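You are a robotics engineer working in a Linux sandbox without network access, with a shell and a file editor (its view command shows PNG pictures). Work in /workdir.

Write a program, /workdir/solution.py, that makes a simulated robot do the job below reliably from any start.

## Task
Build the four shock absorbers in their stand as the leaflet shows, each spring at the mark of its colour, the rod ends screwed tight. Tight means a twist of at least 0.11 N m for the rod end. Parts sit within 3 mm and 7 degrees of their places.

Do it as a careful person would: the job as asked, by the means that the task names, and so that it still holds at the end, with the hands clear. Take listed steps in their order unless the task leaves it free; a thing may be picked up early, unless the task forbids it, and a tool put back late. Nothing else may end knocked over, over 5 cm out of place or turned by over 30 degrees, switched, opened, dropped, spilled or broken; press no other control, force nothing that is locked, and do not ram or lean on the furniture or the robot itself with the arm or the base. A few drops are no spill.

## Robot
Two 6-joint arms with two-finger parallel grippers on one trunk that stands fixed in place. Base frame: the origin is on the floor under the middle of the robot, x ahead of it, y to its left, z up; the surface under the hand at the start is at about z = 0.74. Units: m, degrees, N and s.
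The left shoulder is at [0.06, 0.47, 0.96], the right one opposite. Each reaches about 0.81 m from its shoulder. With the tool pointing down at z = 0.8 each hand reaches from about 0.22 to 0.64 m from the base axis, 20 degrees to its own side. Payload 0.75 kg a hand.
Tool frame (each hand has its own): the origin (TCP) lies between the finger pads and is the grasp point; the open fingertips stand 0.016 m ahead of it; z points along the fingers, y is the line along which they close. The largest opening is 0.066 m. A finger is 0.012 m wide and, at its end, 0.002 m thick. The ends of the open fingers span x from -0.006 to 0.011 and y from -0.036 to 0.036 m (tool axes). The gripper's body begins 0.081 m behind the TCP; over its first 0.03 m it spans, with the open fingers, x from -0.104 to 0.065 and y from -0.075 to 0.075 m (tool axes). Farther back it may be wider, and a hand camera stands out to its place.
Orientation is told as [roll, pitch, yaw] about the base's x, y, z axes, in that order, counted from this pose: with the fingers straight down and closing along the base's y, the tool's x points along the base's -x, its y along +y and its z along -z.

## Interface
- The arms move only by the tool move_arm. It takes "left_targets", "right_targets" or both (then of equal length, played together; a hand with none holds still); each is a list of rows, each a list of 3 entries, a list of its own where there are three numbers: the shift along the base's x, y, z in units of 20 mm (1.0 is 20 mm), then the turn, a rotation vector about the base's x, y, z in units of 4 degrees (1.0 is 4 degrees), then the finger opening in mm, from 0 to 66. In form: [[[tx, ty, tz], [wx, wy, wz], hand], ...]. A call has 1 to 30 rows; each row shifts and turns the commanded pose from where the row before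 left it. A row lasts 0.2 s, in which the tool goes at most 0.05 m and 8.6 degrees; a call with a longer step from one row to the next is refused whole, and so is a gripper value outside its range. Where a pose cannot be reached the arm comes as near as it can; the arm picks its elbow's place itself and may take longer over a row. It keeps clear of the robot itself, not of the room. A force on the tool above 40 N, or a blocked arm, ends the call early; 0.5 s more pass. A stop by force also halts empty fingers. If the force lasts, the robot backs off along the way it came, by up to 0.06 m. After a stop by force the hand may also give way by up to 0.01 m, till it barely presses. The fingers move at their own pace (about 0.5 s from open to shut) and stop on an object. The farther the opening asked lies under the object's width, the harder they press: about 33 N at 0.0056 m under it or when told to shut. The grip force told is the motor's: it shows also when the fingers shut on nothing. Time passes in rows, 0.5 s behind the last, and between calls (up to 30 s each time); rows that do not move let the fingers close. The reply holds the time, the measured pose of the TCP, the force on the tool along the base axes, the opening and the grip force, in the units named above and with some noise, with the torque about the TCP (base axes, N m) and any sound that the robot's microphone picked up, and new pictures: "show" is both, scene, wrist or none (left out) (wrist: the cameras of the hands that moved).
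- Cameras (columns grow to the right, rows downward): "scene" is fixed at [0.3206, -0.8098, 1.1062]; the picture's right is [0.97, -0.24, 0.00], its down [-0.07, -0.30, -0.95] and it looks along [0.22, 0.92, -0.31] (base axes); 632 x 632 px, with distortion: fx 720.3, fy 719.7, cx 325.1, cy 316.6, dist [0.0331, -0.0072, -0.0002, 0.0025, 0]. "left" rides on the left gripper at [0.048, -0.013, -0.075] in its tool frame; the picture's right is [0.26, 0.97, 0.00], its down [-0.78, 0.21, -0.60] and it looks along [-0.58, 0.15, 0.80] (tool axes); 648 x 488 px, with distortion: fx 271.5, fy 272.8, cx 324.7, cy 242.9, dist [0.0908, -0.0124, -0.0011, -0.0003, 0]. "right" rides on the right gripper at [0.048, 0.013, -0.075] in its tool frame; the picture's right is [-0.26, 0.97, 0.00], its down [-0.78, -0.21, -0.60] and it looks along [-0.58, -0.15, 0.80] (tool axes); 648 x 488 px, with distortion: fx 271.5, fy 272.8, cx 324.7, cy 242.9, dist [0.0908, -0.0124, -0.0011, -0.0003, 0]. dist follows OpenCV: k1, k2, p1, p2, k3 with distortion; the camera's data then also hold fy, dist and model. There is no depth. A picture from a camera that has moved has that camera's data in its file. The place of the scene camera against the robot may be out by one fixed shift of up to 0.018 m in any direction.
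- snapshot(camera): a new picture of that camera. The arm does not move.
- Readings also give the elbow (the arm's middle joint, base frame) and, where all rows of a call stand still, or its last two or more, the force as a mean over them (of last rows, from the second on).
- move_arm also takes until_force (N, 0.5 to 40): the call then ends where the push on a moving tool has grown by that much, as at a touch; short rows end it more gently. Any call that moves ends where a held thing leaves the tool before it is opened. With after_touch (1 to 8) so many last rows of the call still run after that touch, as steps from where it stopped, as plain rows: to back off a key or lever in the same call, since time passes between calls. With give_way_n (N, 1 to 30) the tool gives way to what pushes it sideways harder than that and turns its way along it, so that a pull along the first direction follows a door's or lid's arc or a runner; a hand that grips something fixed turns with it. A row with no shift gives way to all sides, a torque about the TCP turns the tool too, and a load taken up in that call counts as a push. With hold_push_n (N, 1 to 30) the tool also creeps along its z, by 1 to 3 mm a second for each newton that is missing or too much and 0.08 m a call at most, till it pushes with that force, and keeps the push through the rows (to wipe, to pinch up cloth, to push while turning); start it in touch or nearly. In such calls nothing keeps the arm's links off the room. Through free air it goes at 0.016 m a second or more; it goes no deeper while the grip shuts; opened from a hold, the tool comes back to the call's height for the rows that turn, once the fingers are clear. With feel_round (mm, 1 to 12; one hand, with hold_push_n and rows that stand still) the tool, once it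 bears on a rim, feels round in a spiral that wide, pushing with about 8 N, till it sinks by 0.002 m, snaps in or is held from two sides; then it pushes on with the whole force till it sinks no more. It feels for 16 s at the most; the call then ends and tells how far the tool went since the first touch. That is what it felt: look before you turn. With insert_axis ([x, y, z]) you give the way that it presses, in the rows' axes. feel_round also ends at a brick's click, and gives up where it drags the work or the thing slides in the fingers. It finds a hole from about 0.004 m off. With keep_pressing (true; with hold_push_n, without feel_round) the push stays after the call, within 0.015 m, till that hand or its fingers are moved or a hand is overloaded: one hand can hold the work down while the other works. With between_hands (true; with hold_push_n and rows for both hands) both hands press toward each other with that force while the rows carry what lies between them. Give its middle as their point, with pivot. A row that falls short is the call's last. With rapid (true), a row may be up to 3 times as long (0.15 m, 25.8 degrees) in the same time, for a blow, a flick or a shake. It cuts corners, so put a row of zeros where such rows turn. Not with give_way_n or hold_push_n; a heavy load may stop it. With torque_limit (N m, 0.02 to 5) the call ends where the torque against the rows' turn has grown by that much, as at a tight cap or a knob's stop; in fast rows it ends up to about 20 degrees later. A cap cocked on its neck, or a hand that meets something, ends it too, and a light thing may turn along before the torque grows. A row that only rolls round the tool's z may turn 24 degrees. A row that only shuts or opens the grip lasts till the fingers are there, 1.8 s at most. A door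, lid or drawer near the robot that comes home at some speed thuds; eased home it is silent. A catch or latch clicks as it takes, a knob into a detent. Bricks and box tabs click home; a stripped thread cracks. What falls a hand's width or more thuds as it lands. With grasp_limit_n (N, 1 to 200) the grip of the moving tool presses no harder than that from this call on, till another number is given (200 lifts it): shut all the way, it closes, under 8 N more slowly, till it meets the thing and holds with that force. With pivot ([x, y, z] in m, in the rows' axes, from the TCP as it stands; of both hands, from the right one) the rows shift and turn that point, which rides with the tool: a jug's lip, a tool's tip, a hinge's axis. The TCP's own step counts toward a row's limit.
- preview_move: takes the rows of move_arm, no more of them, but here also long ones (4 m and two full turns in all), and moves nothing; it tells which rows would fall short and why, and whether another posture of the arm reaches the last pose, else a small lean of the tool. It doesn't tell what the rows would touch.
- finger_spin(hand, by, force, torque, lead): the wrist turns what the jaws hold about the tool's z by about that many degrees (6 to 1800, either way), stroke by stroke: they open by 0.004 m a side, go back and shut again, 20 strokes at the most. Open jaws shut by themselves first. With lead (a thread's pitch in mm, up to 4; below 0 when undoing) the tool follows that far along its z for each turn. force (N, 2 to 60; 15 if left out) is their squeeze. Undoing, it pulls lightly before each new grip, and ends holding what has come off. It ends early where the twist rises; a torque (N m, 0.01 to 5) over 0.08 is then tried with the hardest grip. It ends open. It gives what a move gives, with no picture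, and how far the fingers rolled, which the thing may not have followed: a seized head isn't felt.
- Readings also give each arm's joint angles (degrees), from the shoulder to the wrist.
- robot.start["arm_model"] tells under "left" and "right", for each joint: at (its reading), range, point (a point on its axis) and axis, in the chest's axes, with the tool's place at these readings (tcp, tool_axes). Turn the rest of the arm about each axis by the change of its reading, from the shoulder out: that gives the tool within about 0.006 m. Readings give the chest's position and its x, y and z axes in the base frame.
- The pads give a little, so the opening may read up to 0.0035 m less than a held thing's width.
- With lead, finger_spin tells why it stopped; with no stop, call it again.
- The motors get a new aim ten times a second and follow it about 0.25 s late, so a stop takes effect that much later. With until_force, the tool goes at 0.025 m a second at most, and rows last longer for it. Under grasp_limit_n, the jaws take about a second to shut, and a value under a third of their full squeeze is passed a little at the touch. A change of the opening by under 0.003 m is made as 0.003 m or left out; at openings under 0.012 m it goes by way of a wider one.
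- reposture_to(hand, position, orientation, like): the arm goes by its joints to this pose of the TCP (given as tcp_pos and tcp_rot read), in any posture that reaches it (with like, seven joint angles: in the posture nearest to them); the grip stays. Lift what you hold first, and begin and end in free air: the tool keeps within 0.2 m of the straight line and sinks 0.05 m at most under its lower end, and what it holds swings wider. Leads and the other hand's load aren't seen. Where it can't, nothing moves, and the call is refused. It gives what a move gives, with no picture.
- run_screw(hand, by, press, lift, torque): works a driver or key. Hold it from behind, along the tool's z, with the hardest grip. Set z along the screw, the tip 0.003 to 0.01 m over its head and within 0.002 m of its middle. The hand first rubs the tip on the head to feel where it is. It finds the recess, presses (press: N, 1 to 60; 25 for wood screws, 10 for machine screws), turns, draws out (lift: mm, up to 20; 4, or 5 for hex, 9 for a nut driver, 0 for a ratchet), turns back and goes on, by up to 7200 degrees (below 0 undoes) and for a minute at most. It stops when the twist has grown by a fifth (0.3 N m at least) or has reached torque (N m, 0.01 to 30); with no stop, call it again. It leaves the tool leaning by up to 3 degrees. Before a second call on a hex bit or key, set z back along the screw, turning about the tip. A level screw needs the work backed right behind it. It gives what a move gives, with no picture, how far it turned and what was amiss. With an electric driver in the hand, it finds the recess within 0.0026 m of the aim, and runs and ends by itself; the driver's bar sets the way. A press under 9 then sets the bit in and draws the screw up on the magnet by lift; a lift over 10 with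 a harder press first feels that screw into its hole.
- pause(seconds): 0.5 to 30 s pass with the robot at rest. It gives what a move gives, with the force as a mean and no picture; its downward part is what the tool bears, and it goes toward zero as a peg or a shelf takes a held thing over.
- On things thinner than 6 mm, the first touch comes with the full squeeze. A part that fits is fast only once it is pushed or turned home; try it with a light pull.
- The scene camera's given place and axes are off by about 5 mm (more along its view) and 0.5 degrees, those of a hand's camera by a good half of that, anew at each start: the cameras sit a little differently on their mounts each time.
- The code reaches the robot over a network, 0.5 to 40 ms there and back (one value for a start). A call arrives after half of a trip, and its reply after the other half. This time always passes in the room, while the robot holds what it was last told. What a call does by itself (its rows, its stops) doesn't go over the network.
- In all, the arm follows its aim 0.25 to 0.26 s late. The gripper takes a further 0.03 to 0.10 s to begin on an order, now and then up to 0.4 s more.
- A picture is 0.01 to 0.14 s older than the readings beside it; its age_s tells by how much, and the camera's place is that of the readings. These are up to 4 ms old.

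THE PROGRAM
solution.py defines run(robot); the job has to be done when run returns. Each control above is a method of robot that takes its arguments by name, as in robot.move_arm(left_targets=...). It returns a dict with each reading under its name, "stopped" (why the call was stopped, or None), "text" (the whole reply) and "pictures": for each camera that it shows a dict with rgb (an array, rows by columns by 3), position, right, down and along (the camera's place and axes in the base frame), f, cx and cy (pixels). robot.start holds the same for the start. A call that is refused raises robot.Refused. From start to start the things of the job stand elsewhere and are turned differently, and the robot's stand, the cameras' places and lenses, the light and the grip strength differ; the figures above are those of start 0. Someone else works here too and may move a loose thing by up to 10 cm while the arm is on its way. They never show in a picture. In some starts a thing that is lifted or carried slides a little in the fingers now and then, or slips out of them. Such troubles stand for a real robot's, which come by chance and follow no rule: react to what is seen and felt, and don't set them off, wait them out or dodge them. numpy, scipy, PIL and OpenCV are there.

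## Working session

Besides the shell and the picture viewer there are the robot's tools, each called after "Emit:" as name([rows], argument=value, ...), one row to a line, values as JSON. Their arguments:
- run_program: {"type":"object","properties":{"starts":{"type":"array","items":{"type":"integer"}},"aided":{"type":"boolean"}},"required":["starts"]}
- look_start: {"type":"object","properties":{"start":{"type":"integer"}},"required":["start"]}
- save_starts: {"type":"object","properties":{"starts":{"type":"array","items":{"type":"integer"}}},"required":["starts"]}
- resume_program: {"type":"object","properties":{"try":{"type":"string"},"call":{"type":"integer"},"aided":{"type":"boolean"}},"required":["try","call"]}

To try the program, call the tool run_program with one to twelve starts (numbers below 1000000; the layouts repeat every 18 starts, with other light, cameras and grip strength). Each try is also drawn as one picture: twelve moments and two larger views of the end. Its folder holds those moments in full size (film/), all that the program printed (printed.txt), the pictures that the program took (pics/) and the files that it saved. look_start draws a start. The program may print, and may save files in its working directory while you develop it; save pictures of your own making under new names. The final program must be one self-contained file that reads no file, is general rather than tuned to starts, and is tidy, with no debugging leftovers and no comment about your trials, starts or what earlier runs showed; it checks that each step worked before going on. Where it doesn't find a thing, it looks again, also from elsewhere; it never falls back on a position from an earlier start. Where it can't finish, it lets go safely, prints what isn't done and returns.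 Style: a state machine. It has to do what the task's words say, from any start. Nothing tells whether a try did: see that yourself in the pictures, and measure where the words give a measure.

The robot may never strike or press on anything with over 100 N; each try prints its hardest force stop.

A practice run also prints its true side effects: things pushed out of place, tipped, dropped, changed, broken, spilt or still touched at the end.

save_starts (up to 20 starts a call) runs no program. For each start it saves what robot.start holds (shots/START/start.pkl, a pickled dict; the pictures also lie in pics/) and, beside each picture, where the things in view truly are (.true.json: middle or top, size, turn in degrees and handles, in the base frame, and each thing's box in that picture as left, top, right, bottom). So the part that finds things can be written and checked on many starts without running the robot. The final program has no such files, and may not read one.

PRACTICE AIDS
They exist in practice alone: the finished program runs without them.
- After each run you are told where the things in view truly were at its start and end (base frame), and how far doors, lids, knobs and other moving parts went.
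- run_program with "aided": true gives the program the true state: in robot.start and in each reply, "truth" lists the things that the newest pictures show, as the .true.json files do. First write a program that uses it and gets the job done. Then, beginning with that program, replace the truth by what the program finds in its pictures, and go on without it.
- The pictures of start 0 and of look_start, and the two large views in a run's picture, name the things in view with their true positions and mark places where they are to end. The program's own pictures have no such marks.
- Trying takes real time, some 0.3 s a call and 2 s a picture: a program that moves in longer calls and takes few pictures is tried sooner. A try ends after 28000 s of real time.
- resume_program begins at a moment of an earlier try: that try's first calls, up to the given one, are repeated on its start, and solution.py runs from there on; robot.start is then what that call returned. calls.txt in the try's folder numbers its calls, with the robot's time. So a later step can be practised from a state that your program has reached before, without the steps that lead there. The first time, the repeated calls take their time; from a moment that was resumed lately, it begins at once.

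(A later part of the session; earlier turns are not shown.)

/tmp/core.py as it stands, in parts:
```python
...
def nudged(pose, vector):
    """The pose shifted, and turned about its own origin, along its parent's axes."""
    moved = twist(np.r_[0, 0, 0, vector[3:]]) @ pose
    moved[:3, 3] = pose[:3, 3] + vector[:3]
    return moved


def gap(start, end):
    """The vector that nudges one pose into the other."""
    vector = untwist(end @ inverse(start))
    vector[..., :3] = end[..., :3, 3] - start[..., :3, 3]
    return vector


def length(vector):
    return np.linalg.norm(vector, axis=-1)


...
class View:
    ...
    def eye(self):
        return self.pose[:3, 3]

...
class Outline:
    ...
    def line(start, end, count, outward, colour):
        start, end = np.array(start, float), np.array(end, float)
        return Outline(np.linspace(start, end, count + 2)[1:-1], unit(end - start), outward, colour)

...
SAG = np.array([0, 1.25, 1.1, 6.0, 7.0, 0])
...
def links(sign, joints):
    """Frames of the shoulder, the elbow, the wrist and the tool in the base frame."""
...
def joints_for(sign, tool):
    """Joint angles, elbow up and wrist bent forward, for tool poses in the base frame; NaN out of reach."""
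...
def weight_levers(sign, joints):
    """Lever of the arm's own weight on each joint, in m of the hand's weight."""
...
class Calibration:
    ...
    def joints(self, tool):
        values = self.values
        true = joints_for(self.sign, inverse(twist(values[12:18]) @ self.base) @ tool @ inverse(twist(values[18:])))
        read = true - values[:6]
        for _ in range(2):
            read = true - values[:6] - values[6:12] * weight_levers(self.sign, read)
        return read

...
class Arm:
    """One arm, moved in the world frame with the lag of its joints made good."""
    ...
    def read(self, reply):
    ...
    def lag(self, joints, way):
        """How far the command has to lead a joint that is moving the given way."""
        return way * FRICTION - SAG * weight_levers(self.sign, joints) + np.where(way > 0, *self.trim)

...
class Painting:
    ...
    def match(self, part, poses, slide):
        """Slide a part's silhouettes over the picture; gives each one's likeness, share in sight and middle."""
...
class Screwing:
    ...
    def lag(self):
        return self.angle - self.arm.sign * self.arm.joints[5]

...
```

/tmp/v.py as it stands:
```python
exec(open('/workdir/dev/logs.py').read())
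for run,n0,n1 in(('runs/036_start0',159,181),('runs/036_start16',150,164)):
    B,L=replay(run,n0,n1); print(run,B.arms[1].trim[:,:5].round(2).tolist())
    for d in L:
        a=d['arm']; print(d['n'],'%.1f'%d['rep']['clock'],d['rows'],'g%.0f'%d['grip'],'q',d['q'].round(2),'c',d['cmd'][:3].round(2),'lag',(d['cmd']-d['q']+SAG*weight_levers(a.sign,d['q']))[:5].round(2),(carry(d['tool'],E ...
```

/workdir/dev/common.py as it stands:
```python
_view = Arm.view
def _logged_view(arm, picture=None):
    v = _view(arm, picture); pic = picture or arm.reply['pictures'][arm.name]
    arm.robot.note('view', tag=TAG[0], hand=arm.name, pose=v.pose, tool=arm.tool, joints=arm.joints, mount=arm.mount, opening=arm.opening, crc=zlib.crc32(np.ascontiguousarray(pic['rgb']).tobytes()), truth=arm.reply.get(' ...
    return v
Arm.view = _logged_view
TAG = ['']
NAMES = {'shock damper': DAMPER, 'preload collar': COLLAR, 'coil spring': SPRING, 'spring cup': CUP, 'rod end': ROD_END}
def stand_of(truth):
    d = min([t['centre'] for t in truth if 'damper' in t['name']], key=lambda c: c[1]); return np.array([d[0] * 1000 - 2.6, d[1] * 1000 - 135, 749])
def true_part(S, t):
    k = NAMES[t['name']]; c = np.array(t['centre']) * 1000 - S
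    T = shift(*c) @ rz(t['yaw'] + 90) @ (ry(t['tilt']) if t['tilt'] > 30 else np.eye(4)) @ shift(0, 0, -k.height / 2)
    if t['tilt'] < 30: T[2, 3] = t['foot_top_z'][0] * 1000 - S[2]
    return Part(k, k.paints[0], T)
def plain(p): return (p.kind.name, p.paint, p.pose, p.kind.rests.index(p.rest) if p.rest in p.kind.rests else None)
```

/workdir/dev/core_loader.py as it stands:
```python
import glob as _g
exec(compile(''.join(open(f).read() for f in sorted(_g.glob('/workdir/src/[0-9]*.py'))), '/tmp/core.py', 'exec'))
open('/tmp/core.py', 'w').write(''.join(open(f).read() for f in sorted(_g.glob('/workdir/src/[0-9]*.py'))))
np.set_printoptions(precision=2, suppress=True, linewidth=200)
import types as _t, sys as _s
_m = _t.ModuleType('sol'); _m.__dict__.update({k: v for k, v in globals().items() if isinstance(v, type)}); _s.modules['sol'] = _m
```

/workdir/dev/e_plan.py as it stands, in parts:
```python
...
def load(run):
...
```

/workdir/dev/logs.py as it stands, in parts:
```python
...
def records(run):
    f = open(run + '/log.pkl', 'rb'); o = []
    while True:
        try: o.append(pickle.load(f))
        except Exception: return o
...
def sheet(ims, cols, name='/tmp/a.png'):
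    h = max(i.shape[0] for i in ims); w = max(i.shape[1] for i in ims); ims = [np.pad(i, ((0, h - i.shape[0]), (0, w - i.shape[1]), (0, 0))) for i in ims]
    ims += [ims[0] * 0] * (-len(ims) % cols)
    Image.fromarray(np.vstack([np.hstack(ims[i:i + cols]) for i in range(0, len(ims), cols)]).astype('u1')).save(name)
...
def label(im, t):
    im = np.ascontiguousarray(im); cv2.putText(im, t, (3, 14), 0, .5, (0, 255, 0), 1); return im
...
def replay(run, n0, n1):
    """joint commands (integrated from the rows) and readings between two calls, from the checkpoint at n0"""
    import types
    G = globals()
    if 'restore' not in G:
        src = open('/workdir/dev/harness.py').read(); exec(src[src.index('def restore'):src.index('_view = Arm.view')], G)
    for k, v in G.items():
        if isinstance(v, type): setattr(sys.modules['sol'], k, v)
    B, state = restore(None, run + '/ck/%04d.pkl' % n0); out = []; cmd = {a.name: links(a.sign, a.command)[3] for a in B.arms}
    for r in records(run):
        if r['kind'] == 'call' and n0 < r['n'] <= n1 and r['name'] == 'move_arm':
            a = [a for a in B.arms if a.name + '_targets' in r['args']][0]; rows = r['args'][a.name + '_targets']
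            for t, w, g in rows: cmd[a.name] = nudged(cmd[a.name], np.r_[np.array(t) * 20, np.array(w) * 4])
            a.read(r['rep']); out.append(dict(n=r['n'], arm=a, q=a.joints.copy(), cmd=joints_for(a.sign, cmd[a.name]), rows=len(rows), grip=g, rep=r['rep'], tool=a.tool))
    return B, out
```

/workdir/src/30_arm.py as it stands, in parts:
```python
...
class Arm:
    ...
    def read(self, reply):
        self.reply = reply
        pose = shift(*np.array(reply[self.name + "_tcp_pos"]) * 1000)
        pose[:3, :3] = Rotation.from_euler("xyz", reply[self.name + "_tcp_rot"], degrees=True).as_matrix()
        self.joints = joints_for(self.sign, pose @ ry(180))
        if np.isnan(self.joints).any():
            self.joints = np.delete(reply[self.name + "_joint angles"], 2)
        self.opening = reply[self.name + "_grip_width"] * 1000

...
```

```bash
cd /workdir; export OMP_NUM_THREADS=1 OPENBLAS_NUM_THREADS=1; python - <<'E'
s=open('/workdir/dev/logs.py').read()
s=s.replace("src = open('/workdir/dev/harness.py').read()","src = open('/workdir/dev/common.py').read() + open('/workdir/dev/harness.py').read() + open('/workdir/dev/common.py').read()").replace("src[src.index('def restore'):src.index('_view = Arm.view')]","src[src.index('def restore'):].split('_view = Arm.view')[0]")
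open('/workdir/dev/logs.py','w').write(s)
E
grep -n "def restore\|_view = Arm" dev/*.py | head; python /tmp/v.py | sed 's/  */ /g'
```

```text
dev/common.py:1:_view = Arm.view
dev/harness.py:42:def restore(spy, path):
dev/logs.py:53:        src = open('/workdir/dev/common.py').read() + open('/workdir/dev/harness.py').read() + open('/workdir/dev/common.py').read(); exec(src[src.index('def restore'):].split('_view = Arm.view')[0], G)
runs/036_start0 [[0.11, 0.52, -0.67, 0.16, -0.25], [-0.02, 0.43, -0.84, 0.38, 0.02]]
160 364.6 22 g21 q [ 43.41 50.15 35.71 -1.51 88.75 -39.5 ] c [43.39 51.27 32.18] lag [-0.03 2.45 -3.04 0.13 1.46] [-0.1 0.2 42.5]
161 366.3 5 g21 q [ 43.44 50.38 40.04 -1.56 84.55 -39.37] c [43.78 51.32 37.49] lag [ 0.33 2.26 -2.06 -0.07 1.26] [-0. 0.6 17.3]
162 367.6 3 g21 q [ 43.51 52.53 36.6 -1.59 86.98 -39.29] c [43.76 53.01 34.16] lag [ 0.24 1.82 -1.96 -0.05 0.74] [ 0.3 1.7 13.4]
163 369.6 6 g21 q [ 43.46 52.69 36.99 -1.63 86.78 -39.25] c [43.4 51.19 35.62] lag [-0.05 -0.16 -0.88 -0.08 0.36] [0.2 0.6 9.5]
164 370.9 4 g21 q [ 43.44 52.4 38.79 -1.73 85.08 -39.11] c [43.4 51.19 37.34] lag [-0.04 0.13 -0.96 0.03 0.35] [0.6 0.3 3.1]
165 371.9 2 g21 q [ 43.42 52.37 39.23 -1.67 84.59 -39.12] c [43.4 51.21 37.8 ] lag [-0.02 0.18 -0.94 -0.04 0.36] [0.7 0.4 1.2]
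166 372.6 1 g21 q [ 43.44 52.53 38.87 -1.74 84.86 -39. ] c [43.53 51.81 37.35] lag [ 0.09 0.61 -1.04 0.13 0.21] [0.8 0.5 1.3]
167 373.7 1 g4 q [ 43.55 52.43 39.01 -1.6 84.81 -39. ] c [43.53 51.81 37.35] lag [-0.02 0.71 -1.18 -0.01 0.26] [-0.5 1.5 1.6]
168 375.9 8 g4 q [43.28 52.21 39.54 -1.78 84.15 89.73] c [43.53 51.81 37.35] lag [ 0.25 0.94 -1.71 0.17 0.93] [ 3.2 -1.9 1.3]
169 377.4 1 g21 q [43.3 52.26 39.46 -1.68 84.18 89.75] c [43.53 51.81 37.35] lag [ 0.23 0.89 -1.63 0.07 0.9 ] [ 2.9 -1.4 1.2]
170 378.1 1 g21 q [43.29 52.29 39.4 -1.68 84.2 89.74] c [43.67 52.09 36.95] lag [ 0.38 1.14 -1.97 0.02 1.27] [ 3. -1.4 1.2]
171 380.2 8 g21 q [ 43.29 52.31 39.52 -1.71 84.07 -89.86] c [43.67 52.09 36.95] lag [ 0.39 1.11 -2.09 0.05 1.41] [ 1.7 -0.4 0.2]
172 381.2 1 g4 q [ 43.29 52.18 39.85 -1.65 83.76 -90.65] c [43.67 52.09 36.95] lag [ 0.38 1.25 -2.42 -0.01 1.72] [ 1.6 -0.2 -0.1]
173 383.7 10 g4 q [43.16 52.11 39.81 -1.87 84.26 89.52] c [43.67 52.09 36.95] lag [ 0.52 1.32 -2.38 0.21 1.21] [ 3.3 -3.9 0.7]
174 385.1 1 g21 q [43.17 52.08 39.9 -1.87 84.2 89.53] c [43.67 52.09 36.95] lag [ 0.51 1.34 -2.47 0.21 1.27] [ 3.2 -3.9 0.5]
175 385.8 1 g21 q [43.21 52.02 40.02 -1.87 84.15 89.57] c [43.91 52.49 36.55] lag [ 0.71 1.8 -2.99 0.3 1.72] [ 2.8 -3.7 0.5]
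176 387.9 8 g21 q [ 43.26 52.26 39.97 -1.58 84.16 -90.28] c [43.91 52.49 36.55] lag [ 0.65 1.57 -2.94 0. 1.71] [ 0.1 -1.7 -1.8]
177 389.1 1 g4 q [ 43.26 52.14 40.21 -1.58 84.04 -90.38] c [43.91 52.49 36.55] lag [ 0.66 1.68 -3.18 -0. 1.83] [-0.1 -1.9 -1.9]
178 391.6 10 g4 q [43.13 52.33 39.78 -1.76 84.66 89.19] c [43.91 52.49 36.55] lag [ 0.78 1.49 -2.75 0.18 1.2 ] [ 2. -5. -1.6]
179 393.0 1 g21 q [43.13 52.2 40.04 -1.86 84.54 89.2 ] c [43.91 52.49 36.55] lag [ 0.79 1.63 -3.01 0.28 1.33] [ 2. -5.5 -1.7]
180 393.8 1 g21 q [43.14 52.33 39.78 -1.66 84.67 89.3 ] c [44.18 52.81 36.15] lag [ 1.04 1.82 -3.15 0.16 1.38] [ 1.7 -4.7 -1.6]
181 395.9 8 g21 q [ 43.22 51.96 41.13 -1.58 83.3 -90.39] c [44.18 52.81 36.15] lag [ 0.96 2.19 -4.5 0.07 2.75] [-0.3 -2.5 -4.9]
runs/036_start16 [[0.01, -0.37, 0.38, -0.08, -0.39], [-0.0, -0.45, 0.81, 0.04, -0.03]]
151 335.4 22 g21 q [ 48. 52.74 31.87 -1.67 80.01 -50.97] c [47.84 51.5 32.38] lag [-0.16 0.12 1.01 0.18 -0.38] [-0.3 1.1 40.3]
152 337.0 5 g21 q [ 47.98 53.44 34.43 -1.71 77.53 -50.9 ] c [47.84 52.52 34.84] lag [-0.15 0.44 0.91 0.23 -0.08] [-0. 1. 19.3]
153 338.4 4 g21 q [ 47.99 57.81 27.08 -1.66 82.77 -51.18] c [47.82 56.52 27.59] lag [-0.17 0.09 1.01 0.21 -0.24] [-0.2 1.2 11.7]
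154 340.2 6 g21 q [ 47.95 58.03 27.34 -1.64 82.65 -51.15] c [47.8 54.69 28.68] lag [-0.15 -1.96 1.84 -0.1 -0.71] [-0.3 0.5 7.8]
155 341.9 6 g21 q [ 47.93 57.42 28.16 -1.61 82.25 -50.84] c [47.81 54.14 29.38] lag [-0.12 -1.89 1.71 -0.12 -0.7 ] [-0.5 0.1 9.9]
156 343.5 5 g21 q [ 47.92 56.98 30.64 -1.59 80.2 -50.89] c [47.81 53.76 31.98] lag [-0.11 -1.84 1.84 -0.13 -0.88] [-0.6 -0. 1.4]
157 344.4 2 g21 q [ 47.9 56.83 31. -1.58 79.86 -50.88] c [47.81 53.73 32.28] lag [-0.1 -1.72 1.77 -0.15 -0.8 ] [-0.4 0.1 1.2]
158 345.3 1 g21 q [ 47.89 56.79 30.95 -1.65 80.01 -50.91] c [47.9 54.46 31.88] lag [ 0.02 -0.95 1.42 0.11 -0.72] [-0.3 -0.4 1.8]
159 346.2 1 g4 q [ 48.01 56.39 31.69 -1.35 79.41 -50.85] c [47.9 54.46 31.88] lag [-0.11 -0.55 0.68 -0.19 -0.13] [-2. 1.4 2.1]
160 348.6 9 g4 q [47.67 56.21 30.87 -1.53 80.22 89.68] c [47.9 54.46 31.88] lag [ 0.23 -0.37 1.51 -0. -0.93] [ 2.1 -3.2 8.3]
161 349.5 1 g21 q [47.66 56.28 31.93 -1.36 79.09 89.81] c [47.9 54.46 31.88] lag [ 0.25 -0.44 0.44 -0.18 0.2 ] [ 2. -2.6 2.1]
162 350.3 1 g21 q [48. 56.35 31.16 -1.51 79.79 90.04] c [48.11 54.86 31.48] lag [ 0.11 -0.11 0.81 -0.21 -0.1 ] [-0.4 -0.4 5.4]
163 352.6 8 g21 q [ 48.04 56.3 30.98 -1.88 79.93 -89.65] c [48.11 54.86 31.48] lag [ 0.08 -0.07 1. 0.16 -0.24] [-0.8 0.5 6.8]
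164 353.5 1 g4 q [ 48.05 56.39 30.81 -1.79 80.3 -90.04] c [48.11 54.86 31.48] lag [ 0.06 -0.15 1.17 0.08 -0.62] [-1.8 0.1 6.7]
```

```bash
cd /workdir; export OMP_NUM_THREADS=1 OPENBLAS_NUM_THREADS=1; cat > /tmp/v.py <<'E'
exec(open('/workdir/dev/logs.py').read())
import re
words=collections.Counter(); still=[]
for run in sorted(glob.glob('runs/036_*')):
    last=None
    for r in records(run):
        if r['kind']!='call': continue
        if r['name']=='move_arm' and last:
            h=[k[:-8] for k in r['args'] if k.endswith('_targets')][0]; rows=r['args'][h+'_targets']
            for l in r['rep']['text'].split('\n'):
                if not re.match(r'(left|right|chest|clock)[_ :]',l): words[re.sub(r'-?[\d.]+','#',l)[:170]]+=1
            if not any(np.any(t) or np.any(w) for t,w,g in rows):
                still.append(np.r_[(np.array(r['rep'][h+'_tcp_pos'])-last[h+'_tcp_pos'])*1000, r['rep'][h+'_joint angles'][3], r['rep'][h+'_grip_width']>last[h+'_grip_width']])
        last=r['rep']
for w,c in words.most_common(12): print(c,w)
still=np.array(still)
for lo,hi in((0,36),(36,45),(45,70),(70,180)):
    for op in (0,1):
        m=(still[:,3]>lo)&(still[:,3]<=hi)&(still[:,4]==op); print(lo,hi,'open' if op else 'shut',m.sum(),still[m,:3].std(0))
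r=[r for r in records('runs/036_start0') if r['kind']=='call' and r['n']==181][0]; print(r['rep']['text'])
E
python /tmp/v.py; grep -n "give_way" dev/p[5-8].py dev/probe.py | cut -c1-200 | head
```

```text
1 stopped in row # (right hand): the held thing left the tool; the commanded pose is now the measured one
0 36 shut 36 [0.91 0.77 1.27]
0 36 open 34 [1.5  1.54 2.26]
36 45 shut 57 [0.55 0.56 1.03]
36 45 open 59 [1.76 1.17 1.56]
45 70 shut 25 [0.42 0.43 0.53]
45 70 open 27 [0.24 0.28 0.47]
70 180 shut 68 [0.46 0.35 0.62]
70 180 open 56 [0.31 0.34 0.21]
clock: 395.9
left_tcp_pos: [0.4267, 0.5349, 1.0399]
left_tcp_rot: [-0.4, -5.4, 9.5]
left_ft_force: [1.1, 0.5, 0.0]
left_moment: [0.0, 0.03, -0.02]
left_grip_width: 0.0406
left_gripper_force: 0.1
left_joint angles: [-10.3, -1.0, 0.0, 95.3, 0.5, 80.3, -0.9]
left_elbow: [0.1129, 0.48, 1.2609]
right_tcp_pos: [0.4901, -0.0733, 0.8826]
right_tcp_rot: [-3.6, 1.6, 133.7]
right_ft_force: [15.3, 13.4, 1.8]
right_moment: [-0.13, 0.13, 0.02]
right_grip_width: 0.0205
right_gripper_force: 0.1
right_joint angles: [43.2, 52.0, 0.0, 41.1, -1.6, 83.3, -90.5]
right_elbow: [0.2588, -0.2831, 1.0982]
right joints allow a turn about the tool's z of: [260.0, -80.0]
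chest position: [0.0, 0.0002, 0.9601]
chest axes: [[1.0, 0.0, 0.0], [0.0, 1.0, 0.0], [0.0, 0.0, 1.0]]
dev/p5.py:21:    for i in range(7): go([-12 * D, Z] + [1.5 * D] * 8 + [Z], 'give', give_way_n=30)
```

```bash
cd /workdir; export OMP_NUM_THREADS=1 OPENBLAS_NUM_THREADS=1; cat > /tmp/lagdata.py <<'E'
exec(open('/workdir/dev/logs.py').read())
def jac(sign,q):
    T=links(sign,q)[3]; J=np.array([gap(T,links(sign,q+1e-3*e)[3])/1e-3 for e in np.eye(6)]).T
    J[:3]*=180/np.pi/1000; return J
class Dummy:
    start={h+k:v for h in('left','right') for k,v in(('_tcp_pos',[.35,0,1]),('_tcp_rot',[0,0,0]),('_grip_width',.066),('_joint angles',[0]*7))}
def data(run):
    A={h:Arm(Dummy,h,np.eye(4)) for h in('left','right')}; cmd={}; out=[]; st={}
    for l in open(run+'/trace.txt'):
        w=l.split()
        if w and w[0].isupper() and len(w)>2 and w[1][0]=='n' and w[1][1:].isdigit(): st[int(w[1][1:])]=w[0]
    state=''
    for r in records(run):
        if r['kind']!='call' or r['name']=='start': continue
        state=st.get(r['n']-1,state)
        if r['name']=='reposture_to':
            h=r['args']['hand']; cmd[h]=links(A[h].sign,np.delete(r['args']['like'],2))[3]; continue
        h=[k[:-8] for k in r['args'] if k.endswith('_targets')][0]; rows=r['args'][h+'_targets']; a=A[h]
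        for t,w,g in rows: cmd[h]=nudged(cmd[h],np.r_[np.array(t)*20,np.array(w)*4])
        a.read(r['rep']); q=a.joints.copy(); W=np.r_[r['rep'][h+'_ft_force'],r['rep'][h+'_moment']]
        out.append(dict(n=r['n'],h=h,q=q,lag=joints_for(a.sign,cmd[h])-q,tau=jac(a.sign,q).T@W,lev=weight_levers(a.sign,q),state=state,F=W,gw='give_way_n' in r['args'],rest=sum(1 for t,w,g in rows if not(np.any(t) or np.any(w))),rows=len(rows),rep=r['rep'],cmd=cmd[h],sign=a.sign))
        if r['rep']['stopped']: break
    return out
E
cat > /tmp/v.py <<'E'
exec(open('/tmp/lagdata.py').read())
D={run:data(run) for run in sorted(glob.glob('runs/036_*'))}; pickle.dump(D,open('/tmp/lag.pkl','wb'))
for run in list(D)[:4]:
  for h in('left','right'):
    L=[d for d in D[run] if d['h']==h and d['state'] in('CALIBRATE','SURVEY') and d['n']<45]; s=''
    for j in range(6):
        X=np.array([[d['tau'][j],d['lev'][j],1] for d in L]); y=np.array([d['lag'][j] for d in L]); c=np.linalg.lstsq(X,y,rcond=None)[0]
        s+=' | %.2f %.1f %.2f sd%.2f/%.2f'%(*c,np.std(y-X@c),np.std(y+SAG[j]*X[:,1]))
    print(run[-2:],h[0],s)
E
python /tmp/v.py
```

```text
t0 l  | -0.11 0.0 0.00 sd0.14/0.15 | -0.40 1.9 -2.00 sd0.63/0.75 | -0.11 -3.5 1.02 sd0.20/0.46 | -0.35 -6.9 0.07 sd0.13/0.15 | 0.02 -7.0 0.01 sd0.22/0.23 | -1.36 0.0 0.02 sd0.25/0.25
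t0 r  | -0.10 0.0 0.04 sd0.21/0.22 | -0.09 0.6 -1.38 sd0.69/0.76 | -0.10 -0.3 -0.24 sd0.26/0.48 | -0.08 -11.1 0.09 sd0.10/0.13 | -0.01 -8.8 0.11 sd0.19/0.19 | -2.23 0.0 0.04 sd0.25/0.28
t1 l  | -0.11 0.0 -0.01 sd0.15/0.17 | -0.08 1.0 -1.74 sd0.61/0.72 | -0.12 -1.1 0.12 sd0.16/0.50 | 0.25 -13.7 0.06 sd0.20/0.22 | 0.01 -5.1 -0.04 sd0.25/0.25 | 0.87 0.0 0.05 sd0.29/0.30
t1 r  | -0.05 0.0 -0.01 sd0.18/0.19 | -0.37 0.9 -1.38 sd0.64/0.77 | -0.09 1.2 -0.88 sd0.21/0.35 | -0.05 -15.4 0.07 sd0.18/0.22 | 0.01 -15.8 0.23 sd0.24/0.27 | 1.96 0.0 -0.01 sd0.19/0.22
13 l  | -0.08 0.0 -0.04 sd0.14/0.14 | -0.27 1.6 -1.80 sd0.56/0.73 | -0.11 -2.5 0.55 sd0.16/0.44 | -0.26 -7.9 -0.03 sd0.14/0.15 | 0.04 -13.9 0.10 sd0.19/0.22 | -0.54 0.0 -0.00 sd0.18/0.19
13 r  | -0.16 0.0 -0.15 sd0.12/0.13 | -0.10 0.7 -1.46 sd0.58/0.69 | -0.08 -2.9 0.79 sd0.34/0.48 | -0.11 -4.2 -0.01 sd0.19/0.19 | 0.03 -4.4 0.01 sd0.23/0.24 | -2.43 0.0 -0.05 sd0.27/0.28
14 l  | -0.12 0.0 -0.12 sd0.15/0.17 | -0.11 -0.5 -0.36 sd0.74/0.75 | -0.09 -0.1 -0.45 sd0.21/0.40 | -0.79 -5.8 0.12 sd0.21/0.24 | 0.01 -8.6 0.13 sd0.22/0.23 | -0.27 0.0 -0.12 sd0.35/0.35
14 r  | -0.09 0.0 -0.08 sd0.14/0.15 | -0.41 2.0 -2.35 sd0.60/0.78 | -0.09 -1.5 0.20 sd0.17/0.35 | -0.52 -4.0 -0.07 sd0.17/0.20 | 0.04 0.1 0.03 sd0.15/0.20 | -0.58 0.0 -0.00 sd0.23/0.23
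```

```bash
cd /workdir; export OMP_NUM_THREADS=1 OPENBLAS_NUM_THREADS=1; cat > /tmp/v.py <<'E'
import pickle, numpy as np, cv2
exec(open('/workdir/dev/logs.py').read())
D=pickle.load(open('/tmp/lag.pkl','rb')); ims=[]
for run in list(D)[:12]:
    im=np.full((260,640,3),255,'u1')
    for y in(-4,-2,0,2,4): cv2.line(im,(0,130-y*18),(640,130-y*18),(0,0,0) if y==0 else (210,210,210))
    for d in D[run]:
        x=int(d['n']*1.85); l=d['lag']+SAG*d['lev']; rate=5.29*np.sin(np.radians(d['q'][2]-11.2)/2)/2
        cv2.line(im,(x,250),(x,259),{'SCREW':(255,0,0),'FIT':(0,0,255),'PICK':(0,180,0),'SET_DOWN':(255,0,255)}.get(d['state'],(200,200,200)),2)
        if np.isfinite(l[2]): cv2.circle(im,(x,int(130+18*l[2]*rate)),2,(255,0,0) if d['h']=='right' else (0,0,255),-1)
        cv2.circle(im,(x,int(250-length(d['F'][:3])*3)),1,(0,160,0),-1)
        cv2.circle(im,(x,int(d['q'][2]/3)),1,(120,120,120),-1)
    ims.append(label(im,run[-7:]))
sheet(ims,3)
E
python /tmp/v.py
```

```text
(no output)
```

View /tmp/a.png

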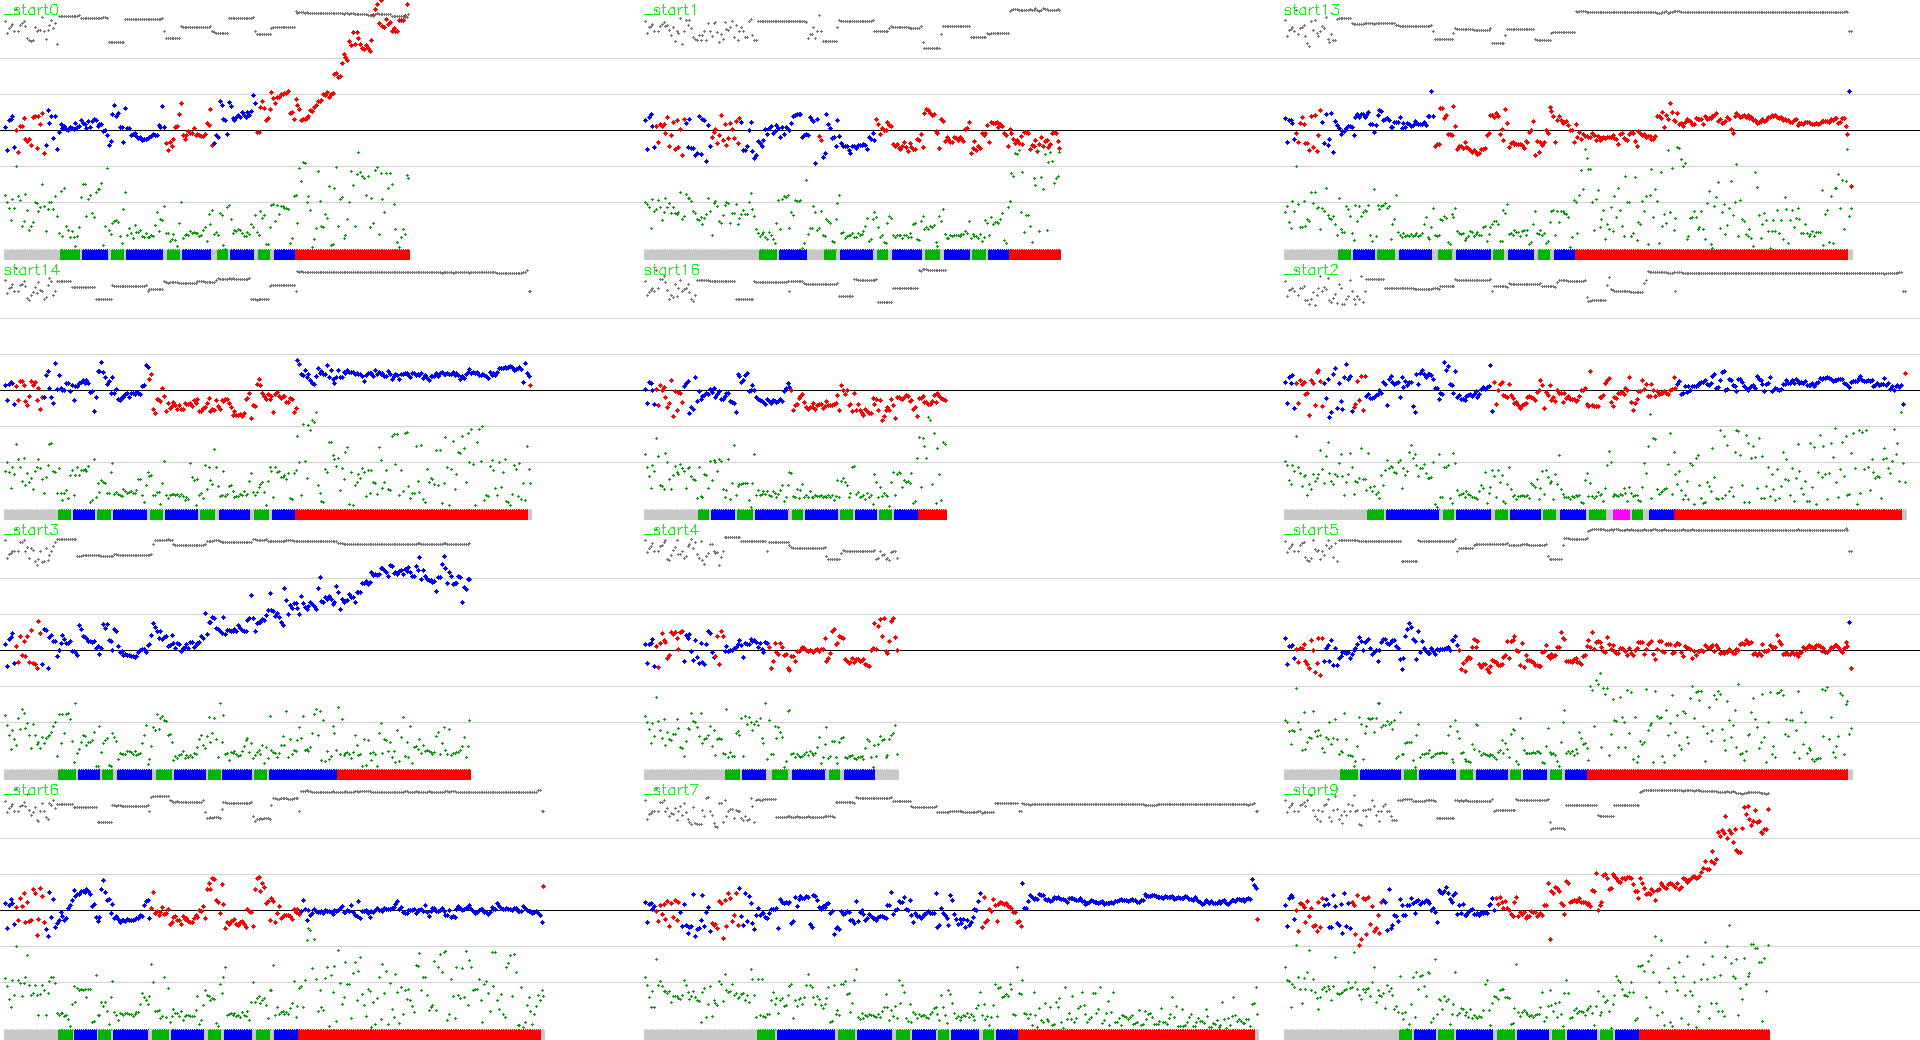

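```bash
cd /workdir; wc -l src/*.py dev/*.py
```

```text
   143 src/10_geometry.py
   190 src/20_vision.py
   343 src/30_arm.py
    69 src/40_stand.py
   126 src/45_shapes.py
   175 src/50_parts.py
   143 src/60_plan.py
   145 src/65_moves.py
   275 src/70_sight.py
    80 src/75_screw.py
   409 src/80_job.py
    12 dev/an2.py
    22 dev/an3.py
    25 dev/an4.py
     7 dev/an5.py
    19 dev/an6.py
    21 dev/an7.py
    26 dev/cam.py
    16 dev/common.py
     6 dev/core_loader.py
    20 dev/crops.py
    25 dev/e1.py
    24 dev/e2.py
    21 dev/e3.py
    14 dev/e4.py
    17 dev/e5.py
    29 dev/e_all.py
    35 dev/e_hover.py
    49 dev/e_plan.py
    15 dev/e_survey.py
    11 dev/ed.py
    62 dev/fingerfit.py
    50 dev/harness.py
    29 dev/kin.py
    14 dev/lag.py
    72 dev/lib0.py
    62 dev/logs.py
    83 dev/main.py
    11 dev/p1.py
    16 dev/p2.py
    17 dev/p3.py
    42 dev/p4.py
    21 dev/p5.py
    18 dev/p6.py
    10 dev/p7.py
    36 dev/p8.py
   108 dev/probe.py
    12 dev/rodlib.py
    99 dev/standfit.py
    20 dev/viewpoint_old.py
  3294 total
```

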